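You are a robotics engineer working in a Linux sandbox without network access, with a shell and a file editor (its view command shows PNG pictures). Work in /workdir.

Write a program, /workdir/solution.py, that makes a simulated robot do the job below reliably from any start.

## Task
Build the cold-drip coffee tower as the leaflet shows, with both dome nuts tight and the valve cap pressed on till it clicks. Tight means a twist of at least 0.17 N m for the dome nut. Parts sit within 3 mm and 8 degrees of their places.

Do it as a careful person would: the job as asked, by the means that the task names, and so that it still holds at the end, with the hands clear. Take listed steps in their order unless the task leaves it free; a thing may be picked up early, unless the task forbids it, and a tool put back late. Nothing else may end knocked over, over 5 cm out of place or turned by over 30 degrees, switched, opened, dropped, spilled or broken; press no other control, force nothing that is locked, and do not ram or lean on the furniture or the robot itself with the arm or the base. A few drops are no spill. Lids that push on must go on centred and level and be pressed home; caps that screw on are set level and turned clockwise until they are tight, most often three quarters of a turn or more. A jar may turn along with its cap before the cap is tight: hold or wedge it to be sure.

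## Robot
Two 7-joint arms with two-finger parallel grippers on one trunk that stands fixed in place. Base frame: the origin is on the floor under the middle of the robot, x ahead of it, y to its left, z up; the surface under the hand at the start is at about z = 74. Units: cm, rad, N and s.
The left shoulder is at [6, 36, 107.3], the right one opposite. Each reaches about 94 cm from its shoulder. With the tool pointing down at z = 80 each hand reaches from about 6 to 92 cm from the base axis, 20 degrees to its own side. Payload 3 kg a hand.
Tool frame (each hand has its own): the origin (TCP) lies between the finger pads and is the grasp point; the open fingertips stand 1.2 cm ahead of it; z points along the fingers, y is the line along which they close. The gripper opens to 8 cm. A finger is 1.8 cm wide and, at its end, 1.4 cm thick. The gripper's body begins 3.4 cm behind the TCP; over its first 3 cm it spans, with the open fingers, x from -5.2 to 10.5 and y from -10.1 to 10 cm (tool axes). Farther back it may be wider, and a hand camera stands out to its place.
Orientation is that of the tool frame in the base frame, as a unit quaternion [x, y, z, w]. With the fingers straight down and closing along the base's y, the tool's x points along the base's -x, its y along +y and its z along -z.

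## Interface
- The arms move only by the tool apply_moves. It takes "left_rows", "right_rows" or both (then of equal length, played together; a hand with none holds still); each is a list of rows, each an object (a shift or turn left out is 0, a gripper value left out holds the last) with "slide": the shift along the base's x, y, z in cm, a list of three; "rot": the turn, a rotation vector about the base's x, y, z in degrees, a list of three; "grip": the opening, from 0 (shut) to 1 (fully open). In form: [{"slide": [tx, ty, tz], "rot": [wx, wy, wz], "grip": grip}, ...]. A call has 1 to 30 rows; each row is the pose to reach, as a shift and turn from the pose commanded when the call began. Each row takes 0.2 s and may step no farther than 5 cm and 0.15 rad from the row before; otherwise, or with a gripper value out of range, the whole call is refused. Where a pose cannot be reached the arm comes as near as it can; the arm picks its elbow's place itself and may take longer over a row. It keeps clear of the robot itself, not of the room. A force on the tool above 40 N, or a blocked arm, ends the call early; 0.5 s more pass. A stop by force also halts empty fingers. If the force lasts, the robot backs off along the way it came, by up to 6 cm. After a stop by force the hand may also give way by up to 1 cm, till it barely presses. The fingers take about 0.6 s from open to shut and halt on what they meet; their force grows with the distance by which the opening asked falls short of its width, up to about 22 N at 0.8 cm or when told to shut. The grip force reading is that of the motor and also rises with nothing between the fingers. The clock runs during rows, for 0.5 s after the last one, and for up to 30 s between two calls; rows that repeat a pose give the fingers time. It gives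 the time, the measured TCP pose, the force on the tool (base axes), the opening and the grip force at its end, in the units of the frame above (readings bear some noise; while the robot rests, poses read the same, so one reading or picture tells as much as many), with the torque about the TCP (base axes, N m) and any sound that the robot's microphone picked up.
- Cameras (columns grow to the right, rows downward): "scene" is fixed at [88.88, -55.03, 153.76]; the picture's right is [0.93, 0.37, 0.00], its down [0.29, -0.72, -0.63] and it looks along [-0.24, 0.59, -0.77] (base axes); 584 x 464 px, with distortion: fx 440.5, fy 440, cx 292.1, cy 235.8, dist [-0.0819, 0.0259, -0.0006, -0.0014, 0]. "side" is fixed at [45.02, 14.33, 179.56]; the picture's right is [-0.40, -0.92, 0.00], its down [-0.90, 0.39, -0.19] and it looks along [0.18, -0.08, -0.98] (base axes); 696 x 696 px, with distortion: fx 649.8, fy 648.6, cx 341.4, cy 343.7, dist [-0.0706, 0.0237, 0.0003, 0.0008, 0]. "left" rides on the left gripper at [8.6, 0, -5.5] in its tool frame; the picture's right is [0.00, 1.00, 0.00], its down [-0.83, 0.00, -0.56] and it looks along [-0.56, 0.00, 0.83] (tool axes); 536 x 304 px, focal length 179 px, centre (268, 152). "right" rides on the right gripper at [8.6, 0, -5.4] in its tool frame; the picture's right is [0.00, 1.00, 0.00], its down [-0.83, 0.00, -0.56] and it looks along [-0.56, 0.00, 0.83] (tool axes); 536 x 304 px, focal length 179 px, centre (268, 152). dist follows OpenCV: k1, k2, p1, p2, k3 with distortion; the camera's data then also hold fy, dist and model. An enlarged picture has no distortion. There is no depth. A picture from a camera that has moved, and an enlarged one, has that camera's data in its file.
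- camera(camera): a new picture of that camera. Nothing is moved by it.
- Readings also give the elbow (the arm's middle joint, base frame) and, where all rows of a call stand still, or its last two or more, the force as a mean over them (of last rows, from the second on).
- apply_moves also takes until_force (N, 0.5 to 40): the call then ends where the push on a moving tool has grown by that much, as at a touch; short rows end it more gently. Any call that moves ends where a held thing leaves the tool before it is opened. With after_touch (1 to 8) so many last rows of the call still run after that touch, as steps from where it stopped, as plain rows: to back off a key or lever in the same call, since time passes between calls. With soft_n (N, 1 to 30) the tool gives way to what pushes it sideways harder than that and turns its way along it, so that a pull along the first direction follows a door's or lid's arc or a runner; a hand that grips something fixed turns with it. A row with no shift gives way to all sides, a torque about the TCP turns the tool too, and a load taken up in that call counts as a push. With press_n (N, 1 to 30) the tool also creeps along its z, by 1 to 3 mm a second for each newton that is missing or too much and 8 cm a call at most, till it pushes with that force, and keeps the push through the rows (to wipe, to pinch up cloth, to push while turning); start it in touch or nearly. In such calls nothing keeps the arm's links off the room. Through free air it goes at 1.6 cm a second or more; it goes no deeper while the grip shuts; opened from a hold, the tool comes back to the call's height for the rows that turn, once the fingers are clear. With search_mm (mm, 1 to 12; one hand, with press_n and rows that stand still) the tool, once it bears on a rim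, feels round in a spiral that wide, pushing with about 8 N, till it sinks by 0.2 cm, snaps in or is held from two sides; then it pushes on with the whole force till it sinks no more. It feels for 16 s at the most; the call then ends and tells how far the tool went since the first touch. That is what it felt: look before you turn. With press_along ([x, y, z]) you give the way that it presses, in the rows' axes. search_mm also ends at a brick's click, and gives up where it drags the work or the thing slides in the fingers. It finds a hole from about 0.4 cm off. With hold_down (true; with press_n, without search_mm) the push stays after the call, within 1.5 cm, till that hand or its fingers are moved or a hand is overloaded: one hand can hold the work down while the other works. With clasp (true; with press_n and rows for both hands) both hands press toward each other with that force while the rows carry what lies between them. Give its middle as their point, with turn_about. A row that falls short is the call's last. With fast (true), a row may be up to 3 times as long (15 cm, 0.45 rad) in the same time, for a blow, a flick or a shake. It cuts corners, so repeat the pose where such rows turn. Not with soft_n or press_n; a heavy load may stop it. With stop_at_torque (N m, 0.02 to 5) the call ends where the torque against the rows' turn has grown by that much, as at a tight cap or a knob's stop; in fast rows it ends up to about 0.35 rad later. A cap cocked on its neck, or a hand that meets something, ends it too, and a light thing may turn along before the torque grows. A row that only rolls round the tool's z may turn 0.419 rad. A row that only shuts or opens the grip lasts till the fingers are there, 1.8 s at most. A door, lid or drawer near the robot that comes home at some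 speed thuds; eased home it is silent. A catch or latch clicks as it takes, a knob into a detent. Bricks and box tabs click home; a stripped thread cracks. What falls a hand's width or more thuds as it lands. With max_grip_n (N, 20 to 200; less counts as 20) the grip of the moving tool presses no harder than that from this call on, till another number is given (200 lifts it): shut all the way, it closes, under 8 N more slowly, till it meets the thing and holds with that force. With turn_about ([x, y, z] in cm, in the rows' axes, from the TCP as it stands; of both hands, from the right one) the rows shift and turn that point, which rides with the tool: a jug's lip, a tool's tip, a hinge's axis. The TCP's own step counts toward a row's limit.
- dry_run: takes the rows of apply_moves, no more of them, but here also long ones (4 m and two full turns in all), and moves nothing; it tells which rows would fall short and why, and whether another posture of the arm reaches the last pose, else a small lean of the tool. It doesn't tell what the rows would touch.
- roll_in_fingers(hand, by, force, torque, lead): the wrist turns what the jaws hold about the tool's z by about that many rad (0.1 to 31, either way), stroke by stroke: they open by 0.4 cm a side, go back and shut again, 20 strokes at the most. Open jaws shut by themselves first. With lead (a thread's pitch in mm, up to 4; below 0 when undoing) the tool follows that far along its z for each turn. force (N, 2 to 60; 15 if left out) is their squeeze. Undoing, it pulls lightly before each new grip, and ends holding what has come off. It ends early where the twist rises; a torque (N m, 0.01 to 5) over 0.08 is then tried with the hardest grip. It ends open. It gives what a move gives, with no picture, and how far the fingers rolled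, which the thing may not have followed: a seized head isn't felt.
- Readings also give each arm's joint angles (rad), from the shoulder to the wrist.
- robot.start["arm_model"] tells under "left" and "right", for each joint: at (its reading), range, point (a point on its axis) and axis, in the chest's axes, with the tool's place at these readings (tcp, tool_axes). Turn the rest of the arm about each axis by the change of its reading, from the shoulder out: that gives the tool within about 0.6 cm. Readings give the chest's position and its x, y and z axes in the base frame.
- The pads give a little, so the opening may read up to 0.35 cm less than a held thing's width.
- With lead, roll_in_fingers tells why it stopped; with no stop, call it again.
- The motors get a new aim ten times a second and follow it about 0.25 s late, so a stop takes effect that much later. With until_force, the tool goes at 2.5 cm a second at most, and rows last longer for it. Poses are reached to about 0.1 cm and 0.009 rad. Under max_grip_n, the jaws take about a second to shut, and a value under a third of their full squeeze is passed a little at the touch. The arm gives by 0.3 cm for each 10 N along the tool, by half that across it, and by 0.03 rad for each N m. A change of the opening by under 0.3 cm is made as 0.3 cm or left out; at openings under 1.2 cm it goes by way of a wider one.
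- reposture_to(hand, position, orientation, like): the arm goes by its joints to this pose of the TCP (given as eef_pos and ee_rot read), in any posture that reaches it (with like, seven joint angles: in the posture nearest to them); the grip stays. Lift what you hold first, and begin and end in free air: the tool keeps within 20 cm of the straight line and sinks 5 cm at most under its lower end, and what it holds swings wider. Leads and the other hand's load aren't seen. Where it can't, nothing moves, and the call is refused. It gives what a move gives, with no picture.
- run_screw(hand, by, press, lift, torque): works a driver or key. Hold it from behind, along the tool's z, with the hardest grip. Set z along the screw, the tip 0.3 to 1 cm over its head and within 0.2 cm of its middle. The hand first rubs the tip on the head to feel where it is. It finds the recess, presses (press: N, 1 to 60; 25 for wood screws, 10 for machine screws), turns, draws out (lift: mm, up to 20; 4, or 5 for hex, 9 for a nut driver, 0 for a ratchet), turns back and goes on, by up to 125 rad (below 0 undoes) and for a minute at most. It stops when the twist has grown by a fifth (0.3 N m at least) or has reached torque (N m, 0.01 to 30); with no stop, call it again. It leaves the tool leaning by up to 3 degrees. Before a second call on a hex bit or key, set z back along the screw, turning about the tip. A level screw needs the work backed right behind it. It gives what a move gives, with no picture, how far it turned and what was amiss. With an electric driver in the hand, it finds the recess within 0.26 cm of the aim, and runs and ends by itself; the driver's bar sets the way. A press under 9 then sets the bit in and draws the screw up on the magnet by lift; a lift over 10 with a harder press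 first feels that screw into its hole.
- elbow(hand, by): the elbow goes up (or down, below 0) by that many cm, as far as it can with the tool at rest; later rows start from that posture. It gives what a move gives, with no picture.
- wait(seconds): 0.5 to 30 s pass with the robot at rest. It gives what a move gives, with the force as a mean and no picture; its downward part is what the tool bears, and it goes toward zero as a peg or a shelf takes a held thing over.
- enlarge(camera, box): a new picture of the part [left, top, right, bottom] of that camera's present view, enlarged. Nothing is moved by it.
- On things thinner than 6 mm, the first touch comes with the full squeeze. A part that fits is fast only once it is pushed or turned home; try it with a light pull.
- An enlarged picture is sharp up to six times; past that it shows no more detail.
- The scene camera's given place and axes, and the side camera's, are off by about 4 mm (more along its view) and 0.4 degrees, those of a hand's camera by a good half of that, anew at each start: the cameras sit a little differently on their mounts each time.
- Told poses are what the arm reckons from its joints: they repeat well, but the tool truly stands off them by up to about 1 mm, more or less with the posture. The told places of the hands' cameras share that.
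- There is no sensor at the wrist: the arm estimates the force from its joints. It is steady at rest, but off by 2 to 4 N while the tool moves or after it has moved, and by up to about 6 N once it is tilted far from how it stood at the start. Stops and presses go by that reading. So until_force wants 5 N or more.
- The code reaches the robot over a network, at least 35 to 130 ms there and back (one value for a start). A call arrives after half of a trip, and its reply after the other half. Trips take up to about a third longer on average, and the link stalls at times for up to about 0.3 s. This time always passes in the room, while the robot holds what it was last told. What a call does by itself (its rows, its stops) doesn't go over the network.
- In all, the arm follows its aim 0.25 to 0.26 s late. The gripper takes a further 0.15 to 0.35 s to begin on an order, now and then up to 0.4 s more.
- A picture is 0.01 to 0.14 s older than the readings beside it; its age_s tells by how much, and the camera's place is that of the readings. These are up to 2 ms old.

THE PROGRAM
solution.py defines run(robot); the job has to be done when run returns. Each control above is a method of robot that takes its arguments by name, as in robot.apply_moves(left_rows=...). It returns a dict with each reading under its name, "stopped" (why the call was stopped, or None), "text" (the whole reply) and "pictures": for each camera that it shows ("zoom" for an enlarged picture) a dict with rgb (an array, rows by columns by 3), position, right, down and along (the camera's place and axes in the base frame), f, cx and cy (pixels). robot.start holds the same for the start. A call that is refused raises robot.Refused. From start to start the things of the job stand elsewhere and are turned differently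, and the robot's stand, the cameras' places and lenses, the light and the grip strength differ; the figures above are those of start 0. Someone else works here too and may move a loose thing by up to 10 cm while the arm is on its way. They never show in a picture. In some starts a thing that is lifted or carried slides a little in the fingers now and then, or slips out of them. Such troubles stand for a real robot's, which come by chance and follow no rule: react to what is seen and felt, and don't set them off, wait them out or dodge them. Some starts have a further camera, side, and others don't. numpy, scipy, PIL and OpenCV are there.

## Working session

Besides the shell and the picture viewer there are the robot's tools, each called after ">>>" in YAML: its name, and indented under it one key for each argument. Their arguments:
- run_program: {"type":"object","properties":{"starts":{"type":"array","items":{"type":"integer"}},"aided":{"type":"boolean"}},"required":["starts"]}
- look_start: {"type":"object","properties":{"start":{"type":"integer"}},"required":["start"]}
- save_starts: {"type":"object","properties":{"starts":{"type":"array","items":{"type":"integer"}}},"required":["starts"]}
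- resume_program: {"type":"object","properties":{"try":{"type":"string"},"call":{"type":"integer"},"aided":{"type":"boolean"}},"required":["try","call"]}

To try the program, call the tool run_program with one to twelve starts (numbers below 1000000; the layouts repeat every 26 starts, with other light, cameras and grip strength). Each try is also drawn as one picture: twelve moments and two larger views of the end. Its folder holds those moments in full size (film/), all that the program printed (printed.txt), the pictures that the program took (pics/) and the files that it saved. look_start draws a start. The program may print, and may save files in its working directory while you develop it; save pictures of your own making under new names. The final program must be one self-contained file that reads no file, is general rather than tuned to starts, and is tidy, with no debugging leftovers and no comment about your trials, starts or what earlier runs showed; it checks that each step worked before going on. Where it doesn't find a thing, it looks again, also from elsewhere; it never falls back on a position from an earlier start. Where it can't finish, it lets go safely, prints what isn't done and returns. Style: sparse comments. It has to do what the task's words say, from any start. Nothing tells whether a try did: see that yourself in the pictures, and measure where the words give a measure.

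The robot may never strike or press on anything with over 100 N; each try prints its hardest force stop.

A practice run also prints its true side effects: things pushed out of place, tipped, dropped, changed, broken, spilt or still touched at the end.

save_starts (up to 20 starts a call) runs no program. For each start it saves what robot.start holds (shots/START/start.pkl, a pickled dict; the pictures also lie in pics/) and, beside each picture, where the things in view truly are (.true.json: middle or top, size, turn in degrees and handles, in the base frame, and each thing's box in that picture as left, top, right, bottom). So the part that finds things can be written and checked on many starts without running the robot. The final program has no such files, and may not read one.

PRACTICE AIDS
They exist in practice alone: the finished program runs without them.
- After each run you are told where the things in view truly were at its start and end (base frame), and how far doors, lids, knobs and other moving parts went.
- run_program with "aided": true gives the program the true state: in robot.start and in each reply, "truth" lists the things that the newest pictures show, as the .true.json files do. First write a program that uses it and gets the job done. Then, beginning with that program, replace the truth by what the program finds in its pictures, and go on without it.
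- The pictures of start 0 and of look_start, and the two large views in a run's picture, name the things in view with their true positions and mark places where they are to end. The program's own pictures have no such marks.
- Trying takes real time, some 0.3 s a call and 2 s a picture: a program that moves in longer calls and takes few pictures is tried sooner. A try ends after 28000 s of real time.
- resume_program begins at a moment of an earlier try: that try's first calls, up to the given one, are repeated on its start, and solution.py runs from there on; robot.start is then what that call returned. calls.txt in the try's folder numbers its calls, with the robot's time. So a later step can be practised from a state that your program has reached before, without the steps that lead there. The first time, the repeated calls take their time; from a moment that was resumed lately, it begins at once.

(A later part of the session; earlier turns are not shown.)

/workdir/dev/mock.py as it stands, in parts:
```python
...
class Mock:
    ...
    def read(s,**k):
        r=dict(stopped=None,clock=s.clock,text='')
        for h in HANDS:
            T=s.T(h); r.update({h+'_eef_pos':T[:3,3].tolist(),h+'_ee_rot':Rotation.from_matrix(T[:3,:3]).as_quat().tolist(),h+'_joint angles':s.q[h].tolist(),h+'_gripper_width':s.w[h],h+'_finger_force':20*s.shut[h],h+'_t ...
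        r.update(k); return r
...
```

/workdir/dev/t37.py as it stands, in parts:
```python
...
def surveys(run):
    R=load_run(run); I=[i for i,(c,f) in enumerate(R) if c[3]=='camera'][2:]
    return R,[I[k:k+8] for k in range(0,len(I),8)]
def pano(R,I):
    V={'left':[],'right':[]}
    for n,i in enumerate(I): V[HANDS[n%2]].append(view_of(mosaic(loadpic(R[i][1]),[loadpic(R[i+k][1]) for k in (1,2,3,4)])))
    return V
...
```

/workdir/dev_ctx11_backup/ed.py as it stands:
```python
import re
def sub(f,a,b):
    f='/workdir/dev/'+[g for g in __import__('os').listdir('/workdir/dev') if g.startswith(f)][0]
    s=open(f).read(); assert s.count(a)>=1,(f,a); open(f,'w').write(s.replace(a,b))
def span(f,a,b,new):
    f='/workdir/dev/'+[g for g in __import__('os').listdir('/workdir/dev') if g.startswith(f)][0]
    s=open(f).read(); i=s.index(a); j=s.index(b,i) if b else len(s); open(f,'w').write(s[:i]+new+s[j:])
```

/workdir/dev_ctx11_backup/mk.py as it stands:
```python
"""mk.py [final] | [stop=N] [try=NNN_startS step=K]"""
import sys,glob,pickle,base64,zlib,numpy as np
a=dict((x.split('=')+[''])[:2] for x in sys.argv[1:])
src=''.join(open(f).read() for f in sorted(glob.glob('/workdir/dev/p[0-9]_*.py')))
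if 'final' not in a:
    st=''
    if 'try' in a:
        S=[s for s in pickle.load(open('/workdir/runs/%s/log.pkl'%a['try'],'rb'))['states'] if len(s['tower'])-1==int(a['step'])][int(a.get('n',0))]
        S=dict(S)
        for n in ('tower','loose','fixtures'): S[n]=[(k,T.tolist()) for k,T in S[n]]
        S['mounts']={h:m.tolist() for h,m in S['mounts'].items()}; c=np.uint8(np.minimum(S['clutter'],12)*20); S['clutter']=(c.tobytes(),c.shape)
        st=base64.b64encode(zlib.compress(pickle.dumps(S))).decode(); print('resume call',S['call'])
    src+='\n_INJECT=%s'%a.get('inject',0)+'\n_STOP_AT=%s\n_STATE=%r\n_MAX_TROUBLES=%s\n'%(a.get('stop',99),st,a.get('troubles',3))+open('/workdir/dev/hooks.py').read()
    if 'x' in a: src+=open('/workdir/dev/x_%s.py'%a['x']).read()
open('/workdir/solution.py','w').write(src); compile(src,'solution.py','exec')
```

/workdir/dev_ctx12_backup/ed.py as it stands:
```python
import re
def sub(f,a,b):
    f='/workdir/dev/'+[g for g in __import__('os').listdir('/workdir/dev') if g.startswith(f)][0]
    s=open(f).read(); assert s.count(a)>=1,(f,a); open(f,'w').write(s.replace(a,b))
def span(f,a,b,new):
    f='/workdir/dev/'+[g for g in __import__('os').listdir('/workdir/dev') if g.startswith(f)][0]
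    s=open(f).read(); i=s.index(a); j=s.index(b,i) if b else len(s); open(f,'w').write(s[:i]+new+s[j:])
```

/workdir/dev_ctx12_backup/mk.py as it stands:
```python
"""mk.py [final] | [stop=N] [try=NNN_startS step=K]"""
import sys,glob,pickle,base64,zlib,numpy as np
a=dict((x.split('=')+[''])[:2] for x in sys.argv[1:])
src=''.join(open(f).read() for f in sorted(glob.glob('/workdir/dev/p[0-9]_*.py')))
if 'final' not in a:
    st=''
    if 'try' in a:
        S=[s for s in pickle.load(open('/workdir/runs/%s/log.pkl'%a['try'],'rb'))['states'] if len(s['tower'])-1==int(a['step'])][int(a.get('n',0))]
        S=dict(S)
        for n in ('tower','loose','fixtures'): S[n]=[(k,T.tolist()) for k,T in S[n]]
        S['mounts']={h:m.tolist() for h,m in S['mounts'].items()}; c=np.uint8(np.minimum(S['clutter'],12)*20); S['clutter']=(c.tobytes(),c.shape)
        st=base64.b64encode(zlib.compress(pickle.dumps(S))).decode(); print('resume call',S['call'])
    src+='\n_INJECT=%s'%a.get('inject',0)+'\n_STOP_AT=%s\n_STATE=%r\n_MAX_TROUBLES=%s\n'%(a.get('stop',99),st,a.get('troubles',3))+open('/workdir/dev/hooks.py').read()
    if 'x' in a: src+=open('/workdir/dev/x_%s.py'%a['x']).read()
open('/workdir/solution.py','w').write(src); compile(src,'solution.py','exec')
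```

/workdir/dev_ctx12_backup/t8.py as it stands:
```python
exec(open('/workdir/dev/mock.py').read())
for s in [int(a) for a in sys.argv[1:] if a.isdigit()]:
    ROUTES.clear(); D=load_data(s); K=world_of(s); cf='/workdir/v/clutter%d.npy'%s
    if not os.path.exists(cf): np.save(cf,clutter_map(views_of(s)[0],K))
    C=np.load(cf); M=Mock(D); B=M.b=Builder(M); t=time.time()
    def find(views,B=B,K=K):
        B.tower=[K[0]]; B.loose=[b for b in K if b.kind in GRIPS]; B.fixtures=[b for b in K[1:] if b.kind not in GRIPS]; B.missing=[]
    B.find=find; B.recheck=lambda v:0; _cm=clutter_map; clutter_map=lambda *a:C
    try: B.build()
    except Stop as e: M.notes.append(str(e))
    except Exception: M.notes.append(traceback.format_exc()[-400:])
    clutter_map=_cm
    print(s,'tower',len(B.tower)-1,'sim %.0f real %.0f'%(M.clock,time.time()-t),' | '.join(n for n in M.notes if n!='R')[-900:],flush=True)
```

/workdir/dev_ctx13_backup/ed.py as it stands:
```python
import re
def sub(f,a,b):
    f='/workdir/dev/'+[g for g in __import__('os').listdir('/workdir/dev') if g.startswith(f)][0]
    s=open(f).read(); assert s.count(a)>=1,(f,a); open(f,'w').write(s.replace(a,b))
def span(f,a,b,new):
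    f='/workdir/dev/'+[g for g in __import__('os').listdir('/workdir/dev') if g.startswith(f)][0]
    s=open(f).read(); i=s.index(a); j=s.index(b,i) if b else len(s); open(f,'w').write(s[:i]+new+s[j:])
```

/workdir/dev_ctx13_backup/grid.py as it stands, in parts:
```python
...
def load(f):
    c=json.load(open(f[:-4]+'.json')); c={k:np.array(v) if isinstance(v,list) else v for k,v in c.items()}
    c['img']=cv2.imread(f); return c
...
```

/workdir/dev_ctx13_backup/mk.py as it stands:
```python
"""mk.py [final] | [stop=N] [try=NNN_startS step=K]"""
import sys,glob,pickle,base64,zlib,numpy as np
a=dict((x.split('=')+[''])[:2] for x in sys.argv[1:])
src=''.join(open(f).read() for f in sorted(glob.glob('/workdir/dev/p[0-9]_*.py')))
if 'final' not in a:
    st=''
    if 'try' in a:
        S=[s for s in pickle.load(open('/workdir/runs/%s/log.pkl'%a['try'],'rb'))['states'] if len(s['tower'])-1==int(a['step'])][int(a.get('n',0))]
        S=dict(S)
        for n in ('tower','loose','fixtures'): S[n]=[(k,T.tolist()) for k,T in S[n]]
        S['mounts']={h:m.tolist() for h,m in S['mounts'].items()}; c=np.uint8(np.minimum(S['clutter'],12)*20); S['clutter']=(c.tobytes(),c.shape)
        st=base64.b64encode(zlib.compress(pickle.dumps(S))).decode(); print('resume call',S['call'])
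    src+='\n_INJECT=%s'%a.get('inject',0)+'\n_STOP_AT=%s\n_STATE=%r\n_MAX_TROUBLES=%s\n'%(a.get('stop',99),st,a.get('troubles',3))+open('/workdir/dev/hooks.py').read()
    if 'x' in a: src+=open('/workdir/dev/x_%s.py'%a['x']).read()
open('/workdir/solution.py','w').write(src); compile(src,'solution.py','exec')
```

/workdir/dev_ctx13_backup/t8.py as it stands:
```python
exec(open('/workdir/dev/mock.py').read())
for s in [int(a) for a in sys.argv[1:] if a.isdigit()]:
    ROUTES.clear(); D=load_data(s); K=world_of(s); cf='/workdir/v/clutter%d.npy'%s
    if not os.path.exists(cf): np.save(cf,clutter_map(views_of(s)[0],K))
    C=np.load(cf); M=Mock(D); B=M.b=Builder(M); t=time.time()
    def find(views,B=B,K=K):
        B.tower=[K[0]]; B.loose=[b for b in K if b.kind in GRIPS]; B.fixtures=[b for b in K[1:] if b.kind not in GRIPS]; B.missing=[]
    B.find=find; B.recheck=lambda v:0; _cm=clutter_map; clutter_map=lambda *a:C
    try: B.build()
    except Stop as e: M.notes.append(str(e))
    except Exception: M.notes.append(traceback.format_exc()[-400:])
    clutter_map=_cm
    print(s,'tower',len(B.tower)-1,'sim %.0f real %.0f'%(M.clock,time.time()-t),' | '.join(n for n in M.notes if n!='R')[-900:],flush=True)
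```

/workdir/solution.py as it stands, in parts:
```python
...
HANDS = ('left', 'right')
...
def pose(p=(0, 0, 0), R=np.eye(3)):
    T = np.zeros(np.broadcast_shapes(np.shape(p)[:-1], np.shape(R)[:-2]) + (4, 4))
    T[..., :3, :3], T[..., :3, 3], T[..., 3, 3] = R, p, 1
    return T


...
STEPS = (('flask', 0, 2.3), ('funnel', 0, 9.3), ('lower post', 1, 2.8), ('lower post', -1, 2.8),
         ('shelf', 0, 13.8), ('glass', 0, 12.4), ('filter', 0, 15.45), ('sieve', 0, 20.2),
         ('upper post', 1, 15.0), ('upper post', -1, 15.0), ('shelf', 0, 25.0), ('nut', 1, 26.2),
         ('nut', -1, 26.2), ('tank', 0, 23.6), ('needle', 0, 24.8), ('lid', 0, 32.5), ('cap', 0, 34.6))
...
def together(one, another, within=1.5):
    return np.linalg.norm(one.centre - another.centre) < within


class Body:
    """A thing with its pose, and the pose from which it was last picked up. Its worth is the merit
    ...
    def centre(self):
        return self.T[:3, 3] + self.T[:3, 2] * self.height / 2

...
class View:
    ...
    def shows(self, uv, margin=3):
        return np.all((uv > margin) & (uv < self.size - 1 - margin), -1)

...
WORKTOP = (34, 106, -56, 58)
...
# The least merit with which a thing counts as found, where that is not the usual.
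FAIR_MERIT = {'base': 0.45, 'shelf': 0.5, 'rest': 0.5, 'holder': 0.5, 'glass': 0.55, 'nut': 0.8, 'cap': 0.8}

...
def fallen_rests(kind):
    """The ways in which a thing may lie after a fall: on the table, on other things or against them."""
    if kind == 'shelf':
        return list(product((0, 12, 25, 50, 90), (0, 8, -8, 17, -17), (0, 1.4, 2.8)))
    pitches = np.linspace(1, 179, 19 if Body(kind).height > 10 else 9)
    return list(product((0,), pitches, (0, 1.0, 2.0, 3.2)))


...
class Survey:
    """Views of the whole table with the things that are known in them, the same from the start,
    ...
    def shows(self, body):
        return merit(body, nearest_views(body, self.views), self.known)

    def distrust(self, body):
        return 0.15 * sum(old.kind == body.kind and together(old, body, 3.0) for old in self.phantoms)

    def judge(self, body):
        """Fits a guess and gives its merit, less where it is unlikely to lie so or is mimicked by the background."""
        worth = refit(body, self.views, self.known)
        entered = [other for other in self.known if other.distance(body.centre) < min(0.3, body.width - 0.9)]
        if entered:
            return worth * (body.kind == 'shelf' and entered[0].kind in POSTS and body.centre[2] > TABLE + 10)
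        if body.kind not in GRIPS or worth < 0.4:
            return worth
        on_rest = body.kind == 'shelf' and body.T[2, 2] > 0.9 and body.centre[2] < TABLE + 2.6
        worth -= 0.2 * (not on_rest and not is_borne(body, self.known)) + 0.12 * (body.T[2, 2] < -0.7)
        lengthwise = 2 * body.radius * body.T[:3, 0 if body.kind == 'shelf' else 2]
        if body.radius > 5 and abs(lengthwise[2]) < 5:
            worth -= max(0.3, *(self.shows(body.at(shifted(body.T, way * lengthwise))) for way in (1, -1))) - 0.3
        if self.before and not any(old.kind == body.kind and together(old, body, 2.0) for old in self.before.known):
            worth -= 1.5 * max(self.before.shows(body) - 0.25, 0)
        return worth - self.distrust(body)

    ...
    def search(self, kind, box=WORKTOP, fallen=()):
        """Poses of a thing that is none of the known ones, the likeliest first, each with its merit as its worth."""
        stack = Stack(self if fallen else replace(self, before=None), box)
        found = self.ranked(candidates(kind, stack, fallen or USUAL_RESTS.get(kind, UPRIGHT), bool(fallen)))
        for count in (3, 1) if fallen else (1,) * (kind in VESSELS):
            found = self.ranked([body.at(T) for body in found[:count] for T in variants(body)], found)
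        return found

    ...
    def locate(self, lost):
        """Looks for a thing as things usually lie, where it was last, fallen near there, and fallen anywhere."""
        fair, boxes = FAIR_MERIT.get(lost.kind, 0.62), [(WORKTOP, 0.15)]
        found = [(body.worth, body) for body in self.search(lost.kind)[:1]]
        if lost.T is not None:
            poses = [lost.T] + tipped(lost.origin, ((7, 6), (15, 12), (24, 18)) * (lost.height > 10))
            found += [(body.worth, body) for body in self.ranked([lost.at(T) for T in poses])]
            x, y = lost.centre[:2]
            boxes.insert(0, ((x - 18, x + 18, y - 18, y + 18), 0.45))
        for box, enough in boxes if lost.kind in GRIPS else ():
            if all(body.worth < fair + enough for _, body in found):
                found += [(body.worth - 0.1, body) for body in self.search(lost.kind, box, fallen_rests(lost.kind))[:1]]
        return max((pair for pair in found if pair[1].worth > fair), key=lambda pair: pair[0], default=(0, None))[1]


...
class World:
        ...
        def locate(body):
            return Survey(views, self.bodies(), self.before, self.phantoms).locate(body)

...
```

View /workdir/v/lid.png

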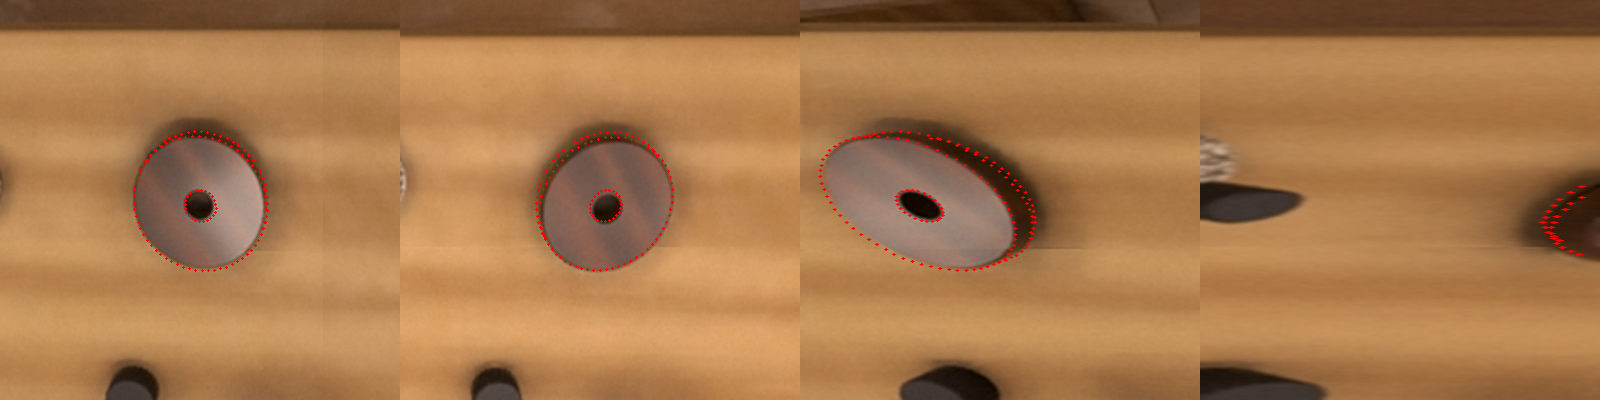

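```bash
cd /workdir; export OMP_NUM_THREADS=1 OPENBLAS_NUM_THREADS=1; cp -r dev dev_ctx15_backup; python3 - <<'E'
exec(open('/workdir/dev/ed.py').read())
sub('p4',"FAIR_MERIT = {'base': 0.45, 'shelf': 0.5, 'rest': 0.5, 'holder': 0.5, 'glass': 0.55, 'nut': 0.8, 'cap': 0.8}",
"FAIR_MERIT = {'base': 0.45, 'shelf': 0.5, 'rest': 0.5, 'holder': 0.5, 'glass': 0.55, 'lid': 0.56, 'nut': 0.8,\n              'cap': 0.8}")
sub('p4','''    def judge(self, body):''','''    def was_misled(self, kind):
        """Whether what was first taken for such a part has proved to be something else, which is still there."""
        earlier = [old for old in self.before.known if old.kind == kind and self.distrust(old)] if self.before else []
        return any(self.shows(old) > max(0.6 * self.before.shows_known(old), 0.4) for old in earlier)

    def judge(self, body):''')
sub('p4','''        fair, boxes = FAIR_MERIT.get(lost.kind, 0.62), [(WORKTOP, 0.15)]
''','''        if self.was_misled(lost.kind):
            return replace(self, before=None).locate(Body(lost.kind))
        fair, boxes = FAIR_MERIT.get(lost.kind, 0.62), [(WORKTOP, 0.15)]
        handicap = 0.25 if lost.T is None else 0.1
''')
sub('p4','''                found += [(body.worth - 0.1, body) for body in self.search(lost.kind, box, fallen_rests(lost.kind))[:1]]
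''','''                fallen = self.search(lost.kind, box, fallen_rests(lost.kind))
                found += [(body.worth - handicap, body) for body in fallen[:1]]
''')
sub('p4','''        return any(self.shows(old) > max(0.6 * self.before.shows_known(old), 0.4) for old in earlier)''',
'''        return any(self.shows(old) > 0.5 for old in earlier)''')
E
python3 dev/mk.py final; awk 'length>120' solution.py; cat > dev/t39.py <<'E'
import sys
sys.argv=['x']
exec(open('/workdir/dev/t37.py').read().split("if __name__")[0])
run='042_start284'
R,S=surveys(run); print(len(S))
B,mounts=pickle.load(open('/workdir/v/w284.pkl','rb'))
def vs(k):
    V=pano(R,S[k])
    for h in HANDS:
        for v in V[h]: v.T=v.told@mounts[h]
    return V['left']+V['right']
v0=vs(0)
known=[Body(k,T) for k,T in B if k!='lid']
ph=[Body(k,T) for k,T in B if k=='lid'][0]; ph.origin=ph.T
b=Survey(v0,known).locate(Body('lid')); print('first',b.centre.round(1),b.worth)
before=Survey(v0,known+[ph])
base=known[0]
tower=[base]+[Body(k,base.T@pose((0,0,z))) for k,x,z in STEPS[:15] if x==0] if 'STEPS' in globals() else [base]
rest=[b for b in known if b.kind in('cap','rack','leaflet','rest','holder')]
for k in range(len(S)-1,0,-3):
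    sv=Survey(vs(k),tower+rest,before,[ph])
    print(k,'shows',sv.shows(ph),sv.was_misled('lid'))
    b=sv.locate(ph); print(b and (b.centre.round(1),b.worth))
E
grep -n "'nut', -1" -B3 dev/p2*.py | head; time python3 dev/t39.py 2>&1 | tail -20
```

```text
77-STEPS = (('flask', 0, 2.3), ('funnel', 0, 9.3), ('lower post', 1, 2.8), ('lower post', -1, 2.8),
78-         ('shelf', 0, 13.8), ('glass', 0, 12.4), ('filter', 0, 15.45), ('sieve', 0, 20.2),
79-         ('upper post', 1, 15.0), ('upper post', -1, 15.0), ('shelf', 0, 25.0), ('nut', 1, 26.2),
80:         ('nut', -1, 26.2), ('tank', 0, 23.6), ('needle', 0, 24.8), ('lid', 0, 32.5), ('cap', 0, 34.6))
19
first [49.2  2.5 74.8] 0.6860090272131828
18 shows 0.10037101450882896 False
None
15 shows 0.24947998184816678 False
(array([ 44.9, -46.7,  80.2]), np.float64(0.6230087012851622))
12 shows 0.32083955729484076 False
None
9 shows 0.24716925110049404 False
(array([ 35.9, -44.5,  76.9]), np.float64(0.6704950235554948))
6 shows 0.3244099932063951 False
(array([ 43.9, -47.3,  76.9]), np.float64(0.7288826547445095))
3 shows 0.11609559407467884 False
None
real	1m37.504s
user	1m37.081s
sys	0m0.422s
```

```bash
cd /workdir; export OMP_NUM_THREADS=1 OPENBLAS_NUM_THREADS=1; python3 - <<'E'
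exec(open('/workdir/dev/ed.py').read())
sub('p4','''    def was_misled(self, kind):
        """Whether what was first taken for such a part has proved to be something else, which is still there."""
        earlier = [old for old in self.before.known if old.kind == kind and self.distrust(old)] if self.before else []
        return any(self.shows(old) > 0.5 for old in earlier)
''','''    def is_newcomer(self, body):
        """Whether no such part can have lain there from the start."""
        earlier = [old for old in self.before.known if old.kind == body.kind]
        overlooked = body.T[2, 2] > 0.999 and any(self.distrust(old) for old in earlier)
        return not overlooked and not any(together(old, body, 2.0) for old in earlier)
''')
sub('p4','''        if self.was_misled(lost.kind):
            return replace(self, before=None).locate(Body(lost.kind))
''','')
sub('p4','''        if self.before and not any(old.kind == body.kind and together(old, body, 2.0) for old in self.before.known):
''','''        if self.before and self.is_newcomer(body):
''')
E
python3 dev/mk.py final; awk 'length>120' solution.py; sed -i "s/,sv.was_misled('lid')//; s/range(len(S)-1,0,-3)/eval(os.environ['KS'])/" dev/t39.py; (KS="(18,15,12)" python3 dev/t39.py > /tmp/a1 2>&1 & KS="(9,6,3)" python3 dev/t39.py > /tmp/a2 2>&1; wait); cat /tmp/a1 /tmp/a2 | tail -20
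```

```text
19
first [49.2  2.5 74.8] 0.6860090272131828
18 shows 0.10037101450882896
(array([49.2,  2.5, 74.8]), np.float64(0.70196069858845))
15 shows 0.24947998184816678
(array([49.2,  2.5, 74.8]), np.float64(0.894032699333533))
12 shows 0.32083955729484076
(array([49.1,  2.4, 74.8]), np.float64(0.7571228928775628))
19
first [49.2  2.5 74.8] 0.6860090272131828
9 shows 0.24716925110049404
(array([49.2,  2.5, 74.8]), np.float64(0.9030827800060675))
6 shows 0.3244099932063951
(array([49.1,  2.4, 74.8]), np.float64(0.7438049822154749))
3 shows 0.11609559407467884
(array([49.2,  2.6, 74.8]), np.float64(0.6913560060106729))
```

```bash
cd /workdir; export OMP_NUM_THREADS=1 OPENBLAS_NUM_THREADS=1; (timeout 100 python3 dev/t8.py 0 2>&1 | tail -2 | cut -c1-200 & timeout 100 python3 dev/t8.py 4 2>&1 | tail -2 | cut -c1-200; wait); python3 dev/mk.py final; cp solution.py dev/final_D.py; diff dev/final_C.py solution.py; python3 -c "import ast;ast.parse(open('solution.py').read())"
```

```text
0 tower 17 sim 1063 real 25 nut r c6.2 lean 20/20 | t35 | t110 | nut l c3.2 lean 0/0 | t170 | t25
4 tower 17 sim 1131 real 26 tank l c0.3 lean 0/0 STAGE | nut r c4.0 lean 0/0 | t105 | t45 | nut l c6.2 lean 20/20 | t125 | t105
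560c560,561
< FAIR_MERIT = {'base': 0.45, 'shelf': 0.5, 'rest': 0.5, 'holder': 0.5, 'glass': 0.55, 'nut': 0.8, 'cap': 0.8}
---
> FAIR_MERIT = {'base': 0.45, 'shelf': 0.5, 'rest': 0.5, 'holder': 0.5, 'glass': 0.55, 'lid': 0.56, 'nut': 0.8,
>               'cap': 0.8}
838a840,845
>     def is_newcomer(self, body):
>         """Whether no such part can have lain there from the start."""
>         earlier = [old for old in self.before.known if old.kind == body.kind]
>         overlooked = body.T[2, 2] > 0.999 and any(self.distrust(old) for old in earlier)
>         return not overlooked and not any(together(old, body, 2.0) for old in earlier)
> 
852c859
<         if self.before and not any(old.kind == body.kind and together(old, body, 2.0) for old in self.before.known):
---
>         if self.before and self.is_newcomer(body):
885a893
>         handicap = 0.25 if lost.T is None else 0.1
894c902,903
<                 found += [(body.worth - 0.1, body) for body in self.search(lost.kind, box, fallen_rests(lost.kind))[:1]]
---
>                 fallen = self.search(lost.kind, box, fallen_rests(lost.kind))
>                 found += [(body.worth - handicap, body) for body in fallen[:1]]
```

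>>> run_program:
  starts: [287,288,289,290,291,292,293,294]
  aided: false

```text
start 287: the program ran to its end; ended at 1882 s after 1574 calls; force stops 0; side effects: dt high0 on the floor; picture: runs/043_start287/film.png
truly, at the start (base frame, cm): tower base middle [77.3, -3.5, 76.1], turned -85.0 degrees; lower post middle [85.2, -18.8, 81.8], turned -89.0 degrees; upper post middle [85.3, -28.0, 81.1], turned -89.0 degrees; tower shelf middle [60.6, -16.0, 74.6], turned 17.0 degrees; lower post middle [85.3, -23.4, 81.8], turned -89.0 degrees; upper post middle [85.4, -32.6, 81.1], turned -89.0 degrees; tower shelf middle [71.9, -32.9, 75.9], turned -79.0 degrees; coffee flask middle [58.6, 6.8, 77.9], turned -35.0 degrees; flask funnel middle [50.3, -0.5, 74.8], turned -178.0 degrees; brew glass middle [86.2, 16.9, 76.9], turned -114.0 degrees; water tank middle [68.6, 26.6, 78.8], turned -165.0 degrees; filter disc middle [62.2, -2.2, 76.2], turned -121.0 degrees; drip sieve middle [68.6, 11.9, 74.7], turned -96.0 degrees; valve needle middle [85.5, -37.3, 79.8], turned -89.0 degrees; tank lid middle [58.8, 24.7, 74.8], turned 55.0 degrees; dome nut middle [55.4, -6.1, 74.9], turned 92.0 degrees
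truly, at the end (base frame, cm): tower base middle [77.3, -3.5, 76.1], turned -85.0 degrees; lower post middle [77.9, -10.3, 83.6], turned -85.0 degrees; upper post middle [32.1, 4.9, 1.0], turned 99.0 degrees; tower shelf middle [60.6, -16.0, 74.6], turned 17.0 degrees; lower post middle [76.8, 3.3, 83.6], turned -175.0 degrees; upper post middle [76.8, 3.3, 95.1], turned -85.0 degrees; tower shelf middle [77.4, -3.5, 88.4], turned 94.0 degrees; coffee flask middle [77.4, -3.6, 80.2], turned -57.0 degrees; flask funnel middle [77.5, -3.6, 84.1], turned 172.0 degrees; brew glass middle [77.3, -3.4, 90.6], turned -65.0 degrees; water tank middle [68.6, 26.6, 78.8], turned -165.0 degrees; filter disc middle [77.3, -3.4, 91.7], turned -131.0 degrees; drip sieve middle [77.4, -3.5, 94.9], turned -106.0 degrees; valve needle middle [85.5, -37.3, 79.8], turned -89.0 degrees; tank lid middle [58.8, 24.7, 74.8], turned 55.0 degrees; dome nut middle [55.4, -6.1, 74.9], turned 92.0 degrees
Trouble: stopped in row 18 (right hand): the held thing left the tool; the commanded pose is now the measured one
Trouble: the upper post is no longer where it was
Trouble: the upper post is no longer where it was
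Trouble: no upper post is found
Trouble: no upper post is found
Trouble: no upper post is found
Trouble: no upper post is found
Trouble: no upper post is found
Trouble: the upper post is no longer where it was
Trouble: no upper post is found
Not done: step 10, the upper post.
Not done: step 11, the shelf.
Not done: step 12, the nut.
Not done: step 13, the nut.
Not done: step 14, the tank.
Not done: step 15, the needle.
Not done: step 16, the lid.
Not done: step 17, the cap.

start 288: the program ran to its end; ended at 1338 s after 881 calls; force stops 0; side effects: none; picture: runs/043_start288/film.png
truly, at the start (base frame, cm): tower base middle [68.0, -3.4, 76.1], turned 8.0 degrees; lower post middle [74.7, -19.5, 81.8], turned -97.0 degrees; upper post middle [73.6, -28.6, 81.1], turned -97.0 degrees; tower shelf middle [48.9, -28.2, 76.0], turned -76.0 degrees; lower post middle [74.1, -24.0, 81.8], turned -97.0 degrees; upper post middle [73.0, -33.1, 81.1], turned -97.0 degrees; tower shelf middle [59.5, -27.3, 76.0], turned -82.0 degrees; coffee flask middle [58.9, 21.9, 77.9], turned -152.0 degrees; flask funnel middle [56.7, 9.0, 74.8], turned -153.0 degrees; brew glass middle [71.0, 36.0, 78.2], turned -16.0 degrees; water tank middle [44.1, 16.4, 78.8], turned 52.0 degrees; filter disc middle [42.5, -13.3, 76.2], turned -153.0 degrees; drip sieve middle [49.9, 26.3, 74.7], turned 80.0 degrees; valve needle middle [72.3, -37.8, 79.8], turned -97.0 degrees; tank lid middle [46.2, 0.5, 74.8], turned -66.0 degrees; dome nut middle [53.4, -13.0, 74.9], turned 112.0 degrees
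truly, at the end (base frame, cm): tower base middle [68.0, -3.4, 76.1], turned 8.0 degrees; lower post middle [74.7, -2.5, 83.6], turned -173.0 degrees; upper post middle [61.2, -4.3, 95.1], turned -83.0 degrees; tower shelf middle [68.0, -3.4, 99.6], turned 7.0 degrees; lower post middle [61.2, -4.3, 83.6], turned 8.0 degrees; upper post middle [74.7, -2.5, 95.1], turned 7.0 degrees; tower shelf middle [68.0, -3.4, 88.4], turned 7.0 degrees; coffee flask middle [68.0, -3.4, 80.2], turned -174.0 degrees; flask funnel middle [68.1, -3.3, 84.1], turned -160.0 degrees; brew glass middle [68.0, -3.4, 90.6], turned -54.0 degrees; water tank middle [68.0, -3.4, 102.4], turned 14.0 degrees; filter disc middle [67.9, -3.4, 91.7], turned -129.0 degrees; drip sieve middle [67.9, -3.4, 94.9], turned 73.0 degrees; valve needle middle [68.1, -3.4, 104.2], turned -67.0 degrees; tank lid middle [68.1, -3.4, 107.3], turned -89.0 degrees; dome nut middle [74.7, -2.5, 101.1], turned 77.0 degrees

start 289: the program ran to its end; ended at 1445 s after 995 calls; force stops 0; side effects: none; picture: runs/043_start289/film.png
truly, at the start (base frame, cm): tower base middle [56.8, -3.0, 76.1], turned -90.0 degrees; lower post middle [74.7, -24.6, 81.8], turned -92.0 degrees; upper post middle [74.4, -33.8, 81.1], turned -92.0 degrees; tower shelf middle [52.7, -31.7, 76.0], turned -77.0 degrees; lower post middle [74.6, -29.2, 81.8], turned -92.0 degrees; upper post middle [74.2, -38.4, 81.1], turned -92.0 degrees; tower shelf middle [61.5, -29.6, 76.0], turned -77.0 degrees; coffee flask middle [54.8, 13.9, 77.9], turned -160.0 degrees; flask funnel middle [45.6, 18.0, 74.8], turned -51.0 degrees; brew glass middle [69.3, -5.7, 78.2], turned -16.0 degrees; water tank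 middle [77.7, -6.5, 78.8], turned 19.0 degrees; filter disc middle [43.9, -21.8, 76.2], turned 171.0 degrees; drip sieve middle [55.7, 28.2, 74.7], turned -50.0 degrees; valve needle middle [74.0, -43.1, 79.8], turned -92.0 degrees; tank lid middle [44.3, -5.7, 74.8], turned -129.0 degrees; dome nut middle [53.0, -15.9, 74.9], turned 48.0 degrees
truly, at the end (base frame, cm): tower base middle [56.8, -3.0, 76.1], turned -90.0 degrees; lower post middle [56.7, -9.8, 83.6], turned -90.0 degrees; upper post middle [56.7, -9.8, 95.1], turned -90.0 degrees; tower shelf middle [56.8, -3.0, 99.6], turned -91.0 degrees; lower post middle [56.8, 3.8, 83.6], turned 0.0 degrees; upper post middle [56.9, 3.8, 95.1], turned 0.0 degrees; tower shelf middle [56.8, -3.0, 88.4], turned -91.0 degrees; coffee flask middle [56.7, -2.9, 80.2], turned 180.0 degrees; flask funnel middle [56.7, -2.9, 84.1], turned -66.0 degrees; brew glass middle [56.9, -3.0, 90.6], turned -16.0 degrees; water tank middle [56.8, -3.0, 102.4], turned 19.0 degrees; filter disc middle [56.8, -3.0, 91.7], turned -161.0 degrees; drip sieve middle [56.8, -3.0, 94.9], turned -96.0 degrees; valve needle middle [56.8, -2.9, 104.2], turned -46.0 degrees; tank lid middle [56.8, -2.9, 107.3], turned -128.0 degrees; dome nut middle [56.9, 3.8, 101.1], turned 42.0 degrees

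start 290: the program ran to its end; ended at 1592 s after 1138 calls; force stops 0; side effects: none; picture: runs/043_start290/film.png
truly, at the start (base frame, cm): tower base middle [63.6, -1.6, 76.1], turned -90.0 degrees; lower post middle [72.6, -15.9, 81.8], turned -83.0 degrees; upper post middle [73.8, -25.0, 81.1], turned -83.0 degrees; tower shelf middle [52.6, -23.5, 76.0], turned -95.0 degrees; lower post middle [73.2, -20.5, 81.8], turned -83.0 degrees; upper post middle [74.4, -29.6, 81.1], turned -83.0 degrees; tower shelf middle [61.6, -24.3, 76.0], turned -95.0 degrees; coffee flask middle [42.1, 14.0, 77.9], turned -53.0 degrees; flask funnel middle [60.8, 29.9, 74.8], turned 71.0 degrees; brew glass middle [79.9, 28.1, 78.2], turned -130.0 degrees; water tank middle [74.5, 2.0, 78.8], turned -141.0 degrees; filter disc middle [50.2, -3.4, 76.2], turned -53.0 degrees; drip sieve middle [52.3, 25.5, 74.7], turned 169.0 degrees; valve needle middle [75.0, -34.3, 79.8], turned -83.0 degrees; tank lid middle [51.9, 7.5, 74.8], turned 29.0 degrees; dome nut middle [44.6, -20.7, 74.9], turned -128.0 degrees
truly, at the end (base frame, cm): tower base middle [63.6, -1.6, 76.1], turned -90.0 degrees; lower post middle [63.6, -8.4, 83.6], turned -90.0 degrees; upper post middle [63.6, -8.4, 95.1], turned -90.0 degrees; tower shelf middle [63.7, -1.6, 88.4], turned -90.0 degrees; lower post middle [63.6, 5.2, 83.6], turned 0.0 degrees; upper post middle [63.6, 5.2, 95.1], turned 0.0 degrees; tower shelf middle [63.6, -1.7, 99.6], turned -91.0 degrees; coffee flask middle [63.5, -1.6, 80.2], turned -83.0 degrees; flask funnel middle [63.5, -1.6, 84.1], turned 40.0 degrees; brew glass middle [63.7, -1.6, 90.6], turned -160.0 degrees; water tank middle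 [63.6, -1.7, 102.4], turned -156.0 degrees; filter disc middle [63.7, -1.7, 91.7], turned -47.0 degrees; drip sieve middle [63.7, -1.7, 94.9], turned 155.0 degrees; valve needle middle [63.6, -1.8, 104.2], turned -42.0 degrees; tank lid middle [63.7, -1.8, 107.3], turned 0.0 degrees; dome nut middle [63.6, 5.2, 101.1], turned -145.0 degrees
Trouble: stopped in row 8 (left hand): the held thing left the tool; the commanded pose is now the measured one
Trouble: stopped in row 25 (left hand): the held thing left the tool; the commanded pose is now the measured one

start 291: the program ran to its end; ended at 1583 s after 1061 calls; force stops 0; side effects: none; picture: runs/043_start291/film.png
truly, at the start (base frame, cm): tower base middle [64.6, -0.7, 76.1], turned -92.0 degrees; lower post middle [74.4, -19.7, 81.8], turned -88.0 degrees; upper post middle [74.7, -28.9, 81.1], turned -88.0 degrees; tower shelf middle [48.2, -36.7, 75.6], turned -98.0 degrees; lower post middle [74.5, -24.3, 81.8], turned -88.0 degrees; upper post middle [74.9, -33.5, 81.1], turned -88.0 degrees; tower shelf middle [56.4, -29.6, 76.0], turned -95.0 degrees; coffee flask middle [47.9, 0.5, 77.9], turned 47.0 degrees; flask funnel middle [61.4, 35.1, 74.8], turned -74.0 degrees; brew glass middle [56.9, 24.9, 78.2], turned -18.0 degrees; water tank middle [77.8, -2.0, 78.8], turned -124.0 degrees; filter disc middle [49.5, -10.6, 76.2], turned -177.0 degrees; drip sieve middle [50.3, 11.7, 74.7], turned -8.0 degrees; valve needle middle [75.0, -38.2, 79.8], turned -88.0 degrees; tank lid middle [48.4, 20.2, 74.8], turned -77.0 degrees; dome nut middle [55.5, -6.7, 74.9], turned 57.0 degrees
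truly, at the end (base frame, cm): tower base middle [64.6, -0.7, 76.1], turned -92.0 degrees; lower post middle [64.3, -7.5, 83.6], turned -93.0 degrees; upper post middle [64.3, -7.5, 95.1], turned -92.0 degrees; tower shelf middle [64.6, -0.7, 99.6], turned -92.0 degrees; lower post middle [64.9, 6.1, 83.6], turned -2.0 degrees; upper post middle [64.9, 6.1, 95.1], turned -3.0 degrees; tower shelf middle [64.6, -0.6, 88.4], turned -92.0 degrees; coffee flask middle [64.7, -0.7, 80.2], turned 30.0 degrees; flask funnel middle [64.7, -0.7, 84.1], turned -106.0 degrees; brew glass middle [64.6, -0.7, 90.6], turned -36.0 degrees; water tank middle [64.6, -0.6, 102.4], turned 116.0 degrees; filter disc middle [64.6, -0.6, 91.7], turned -178.0 degrees; drip sieve middle [64.6, -0.7, 94.9], turned -30.0 degrees; valve needle middle [64.6, -0.7, 104.2], turned -48.0 degrees; tank lid middle [64.6, -0.7, 107.3], turned -114.0 degrees; dome nut middle [64.9, 6.1, 101.1], turned 45.0 degrees
Trouble: stopped in row 5 (left hand): the held thing left the tool; the commanded pose is now the measured one
Trouble: stopped in row 6 (left hand): the held thing left the tool; the commanded pose is now the measured one

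start 292: the program ran to its end; ended at 1584 s after 1095 calls; force stops 0; side effects: none; picture: runs/043_start292/film.png
truly, at the start (base frame, cm): tower base middle [73.4, -2.7, 76.1], turned 57.0 degrees; lower post middle [76.2, -18.2, 81.8], turned -86.0 degrees; upper post middle [76.8, -27.3, 81.1], turned -86.0 degrees; tower shelf middle [56.4, -30.5, 76.0], turned -94.0 degrees; lower post middle [76.5, -22.8, 81.8], turned -86.0 degrees; upper post middle [77.1, -31.9, 81.1], turned -86.0 degrees; tower shelf middle [65.4, -31.1, 76.0], turned -94.0 degrees; coffee flask middle [58.5, 29.0, 77.9], turned 66.0 degrees; flask funnel middle [49.1, 26.5, 74.8], turned 165.0 degrees; brew glass middle [70.3, 33.9, 78.2], turned -127.0 degrees; water tank middle [88.1, 17.4, 76.9], turned -93.0 degrees; filter disc middle [58.2, -13.6, 76.2], turned 145.0 degrees; drip sieve middle [66.1, 13.4, 74.7], turned -8.0 degrees; valve needle middle [77.4, -36.6, 79.8], turned -86.0 degrees; tank lid middle [56.2, 17.5, 74.8], turned -90.0 degrees; dome nut middle [47.0, -1.5, 74.9], turned -84.0 degrees
truly, at the end (base frame, cm): tower base middle [73.4, -2.7, 76.1], turned 57.0 degrees; lower post middle [77.1, 3.1, 83.6], turned -123.0 degrees; upper post middle [69.8, -8.4, 95.1], turned -34.0 degrees; tower shelf middle [73.5, -2.7, 88.4], turned -123.0 degrees; lower post middle [69.8, -8.4, 83.6], turned -33.0 degrees; upper post middle [77.1, 3.1, 95.1], turned -124.0 degrees; tower shelf middle [73.4, -2.7, 99.6], turned -123.0 degrees; coffee flask middle [73.5, -2.8, 80.2], turned 34.0 degrees; flask funnel middle [73.5, -2.7, 84.1], turned 132.0 degrees; brew glass middle [73.4, -2.7, 90.6], turned -160.0 degrees; water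 tank middle [73.3, -2.7, 102.4], turned -87.0 degrees; filter disc middle [73.5, -2.7, 91.7], turned 143.0 degrees; drip sieve middle [73.5, -2.6, 94.9], turned -26.0 degrees; valve needle middle [73.3, -2.7, 104.2], turned -49.0 degrees; tank lid middle [73.3, -2.7, 107.3], turned -116.0 degrees; dome nut middle [77.1, 3.1, 101.1], turned -100.0 degrees

start 293: the program ran to its end; ended at 1413 s after 979 calls; force stops 0; side effects: none; picture: runs/043_start293/film.png
truly, at the start (base frame, cm): tower base middle [72.8, -4.4, 76.1], turned -88.0 degrees; lower post middle [82.4, -23.2, 81.8], turned -87.0 degrees; upper post middle [82.9, -32.4, 81.1], turned -87.0 degrees; tower shelf middle [59.4, -47.3, 74.6], turned 85.0 degrees; lower post middle [82.6, -27.8, 81.8], turned -87.0 degrees; upper post middle [83.1, -37.0, 81.1], turned -87.0 degrees; tower shelf middle [68.0, -30.7, 75.8], turned -88.0 degrees; coffee flask middle [68.6, 28.4, 77.9], turned -60.0 degrees; flask funnel middle [65.6, 16.7, 74.8], turned -2.0 degrees; brew glass middle [55.2, 26.6, 78.2], turned 172.0 degrees; water tank middle [86.3, -0.9, 78.8], turned -151.0 degrees; filter disc middle [60.7, -12.3, 76.2], turned 98.0 degrees; drip sieve middle [48.7, 17.1, 74.7], turned -54.0 degrees; valve needle middle [83.4, -41.7, 79.8], turned -87.0 degrees; tank lid middle [58.7, 8.3, 74.8], turned 90.0 degrees; dome nut middle [60.6, -0.1, 74.9], turned 49.0 degrees
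truly, at the end (base frame, cm): tower base middle [72.8, -4.4, 76.1], turned -88.0 degrees; lower post middle [73.0, -11.2, 83.6], turned -88.0 degrees; upper post middle [72.6, 2.4, 95.1], turned 2.0 degrees; tower shelf middle [72.8, -4.4, 99.6], turned 91.0 degrees; lower post middle [72.6, 2.4, 83.6], turned 2.0 degrees; upper post middle [73.0, -11.2, 95.1], turned 2.0 degrees; tower shelf middle [72.8, -4.3, 88.4], turned -89.0 degrees; coffee flask middle [72.8, -4.4, 80.2], turned -88.0 degrees; flask funnel middle [72.8, -4.3, 84.1], turned -15.0 degrees; brew glass middle [72.8, -4.3, 90.6], turned 147.0 degrees; water tank middle [72.7, -4.5, 102.4], turned -149.0 degrees; filter disc middle [72.8, -4.4, 91.7], turned 101.0 degrees; drip sieve middle [72.8, -4.3, 94.9], turned -82.0 degrees; valve needle middle [72.7, -4.5, 104.2], turned -57.0 degrees; tank lid middle [72.8, -4.5, 107.3], turned 70.0 degrees; dome nut middle [72.6, 2.4, 101.1], turned 24.0 degrees

start 294: the program ran to its end; ended at 1831 s after 1198 calls; force stops 0; side effects: none; picture: runs/043_start294/film.png
truly, at the start (base frame, cm): tower base middle [75.2, -10.1, 76.1], turned -11.0 degrees; lower post middle [82.5, -24.7, 81.8], turned -86.0 degrees; upper post middle [83.1, -33.9, 81.1], turned -86.0 degrees; tower shelf middle [54.0, -39.2, 74.6], turned 89.0 degrees; lower post middle [82.8, -29.3, 81.8], turned -86.0 degrees; upper post middle [83.4, -38.5, 81.1], turned -86.0 degrees; tower shelf middle [71.3, -28.8, 76.0], turned -88.0 degrees; coffee flask middle [62.6, 12.9, 77.9], turned 86.0 degrees; flask funnel middle [66.2, 4.9, 74.8], turned 166.0 degrees; brew glass middle [92.9, 27.7, 78.2], turned 1.0 degrees; water tank middle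 [78.5, 4.2, 78.8], turned -95.0 degrees; filter disc middle [57.3, -0.3, 76.2], turned -12.0 degrees; drip sieve middle [69.2, 24.7, 74.7], turned -155.0 degrees; valve needle middle [83.7, -43.2, 79.8], turned -86.0 degrees; tank lid middle [53.3, 11.8, 74.8], turned 120.0 degrees; dome nut middle [67.8, -40.1, 74.9], turned 178.0 degrees
truly, at the end (base frame, cm): tower base middle [75.2, -10.1, 76.1], turned -11.0 degrees; lower post middle [81.8, -11.4, 83.6], turned -102.0 degrees; upper post middle [81.8, -11.4, 95.1], turned -101.0 degrees; tower shelf middle [75.2, -10.1, 99.6], turned 169.0 degrees; lower post middle [68.5, -8.8, 83.6], turned -11.0 degrees; upper post middle [68.5, -8.8, 95.1], turned -11.0 degrees; tower shelf middle [75.1, -10.1, 88.4], turned -11.0 degrees; coffee flask middle [75.1, -10.1, 80.2], turned 60.0 degrees; flask funnel middle [75.2, -10.1, 84.1], turned 154.0 degrees; brew glass middle [75.1, -10.1, 90.6], turned -11.0 degrees; water tank middle [75.2, -10.1, 102.4], turned -91.0 degrees; filter disc middle [75.2, -10.2, 91.7], turned -26.0 degrees; drip sieve middle [75.1, -10.2, 94.9], turned 177.0 degrees; valve needle middle [75.3, -10.2, 104.2], turned -56.0 degrees; tank lid middle [75.2, -10.1, 107.3], turned 103.0 degrees; dome nut middle [68.5, -8.8, 101.1], turned -162.0 degrees
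Trouble: stopped in row 5 (right hand): the held thing left the tool; the commanded pose is now the measured one
Trouble: stopped in row 6 (right hand): the held thing left the tool; the commanded pose is now the measured one
```

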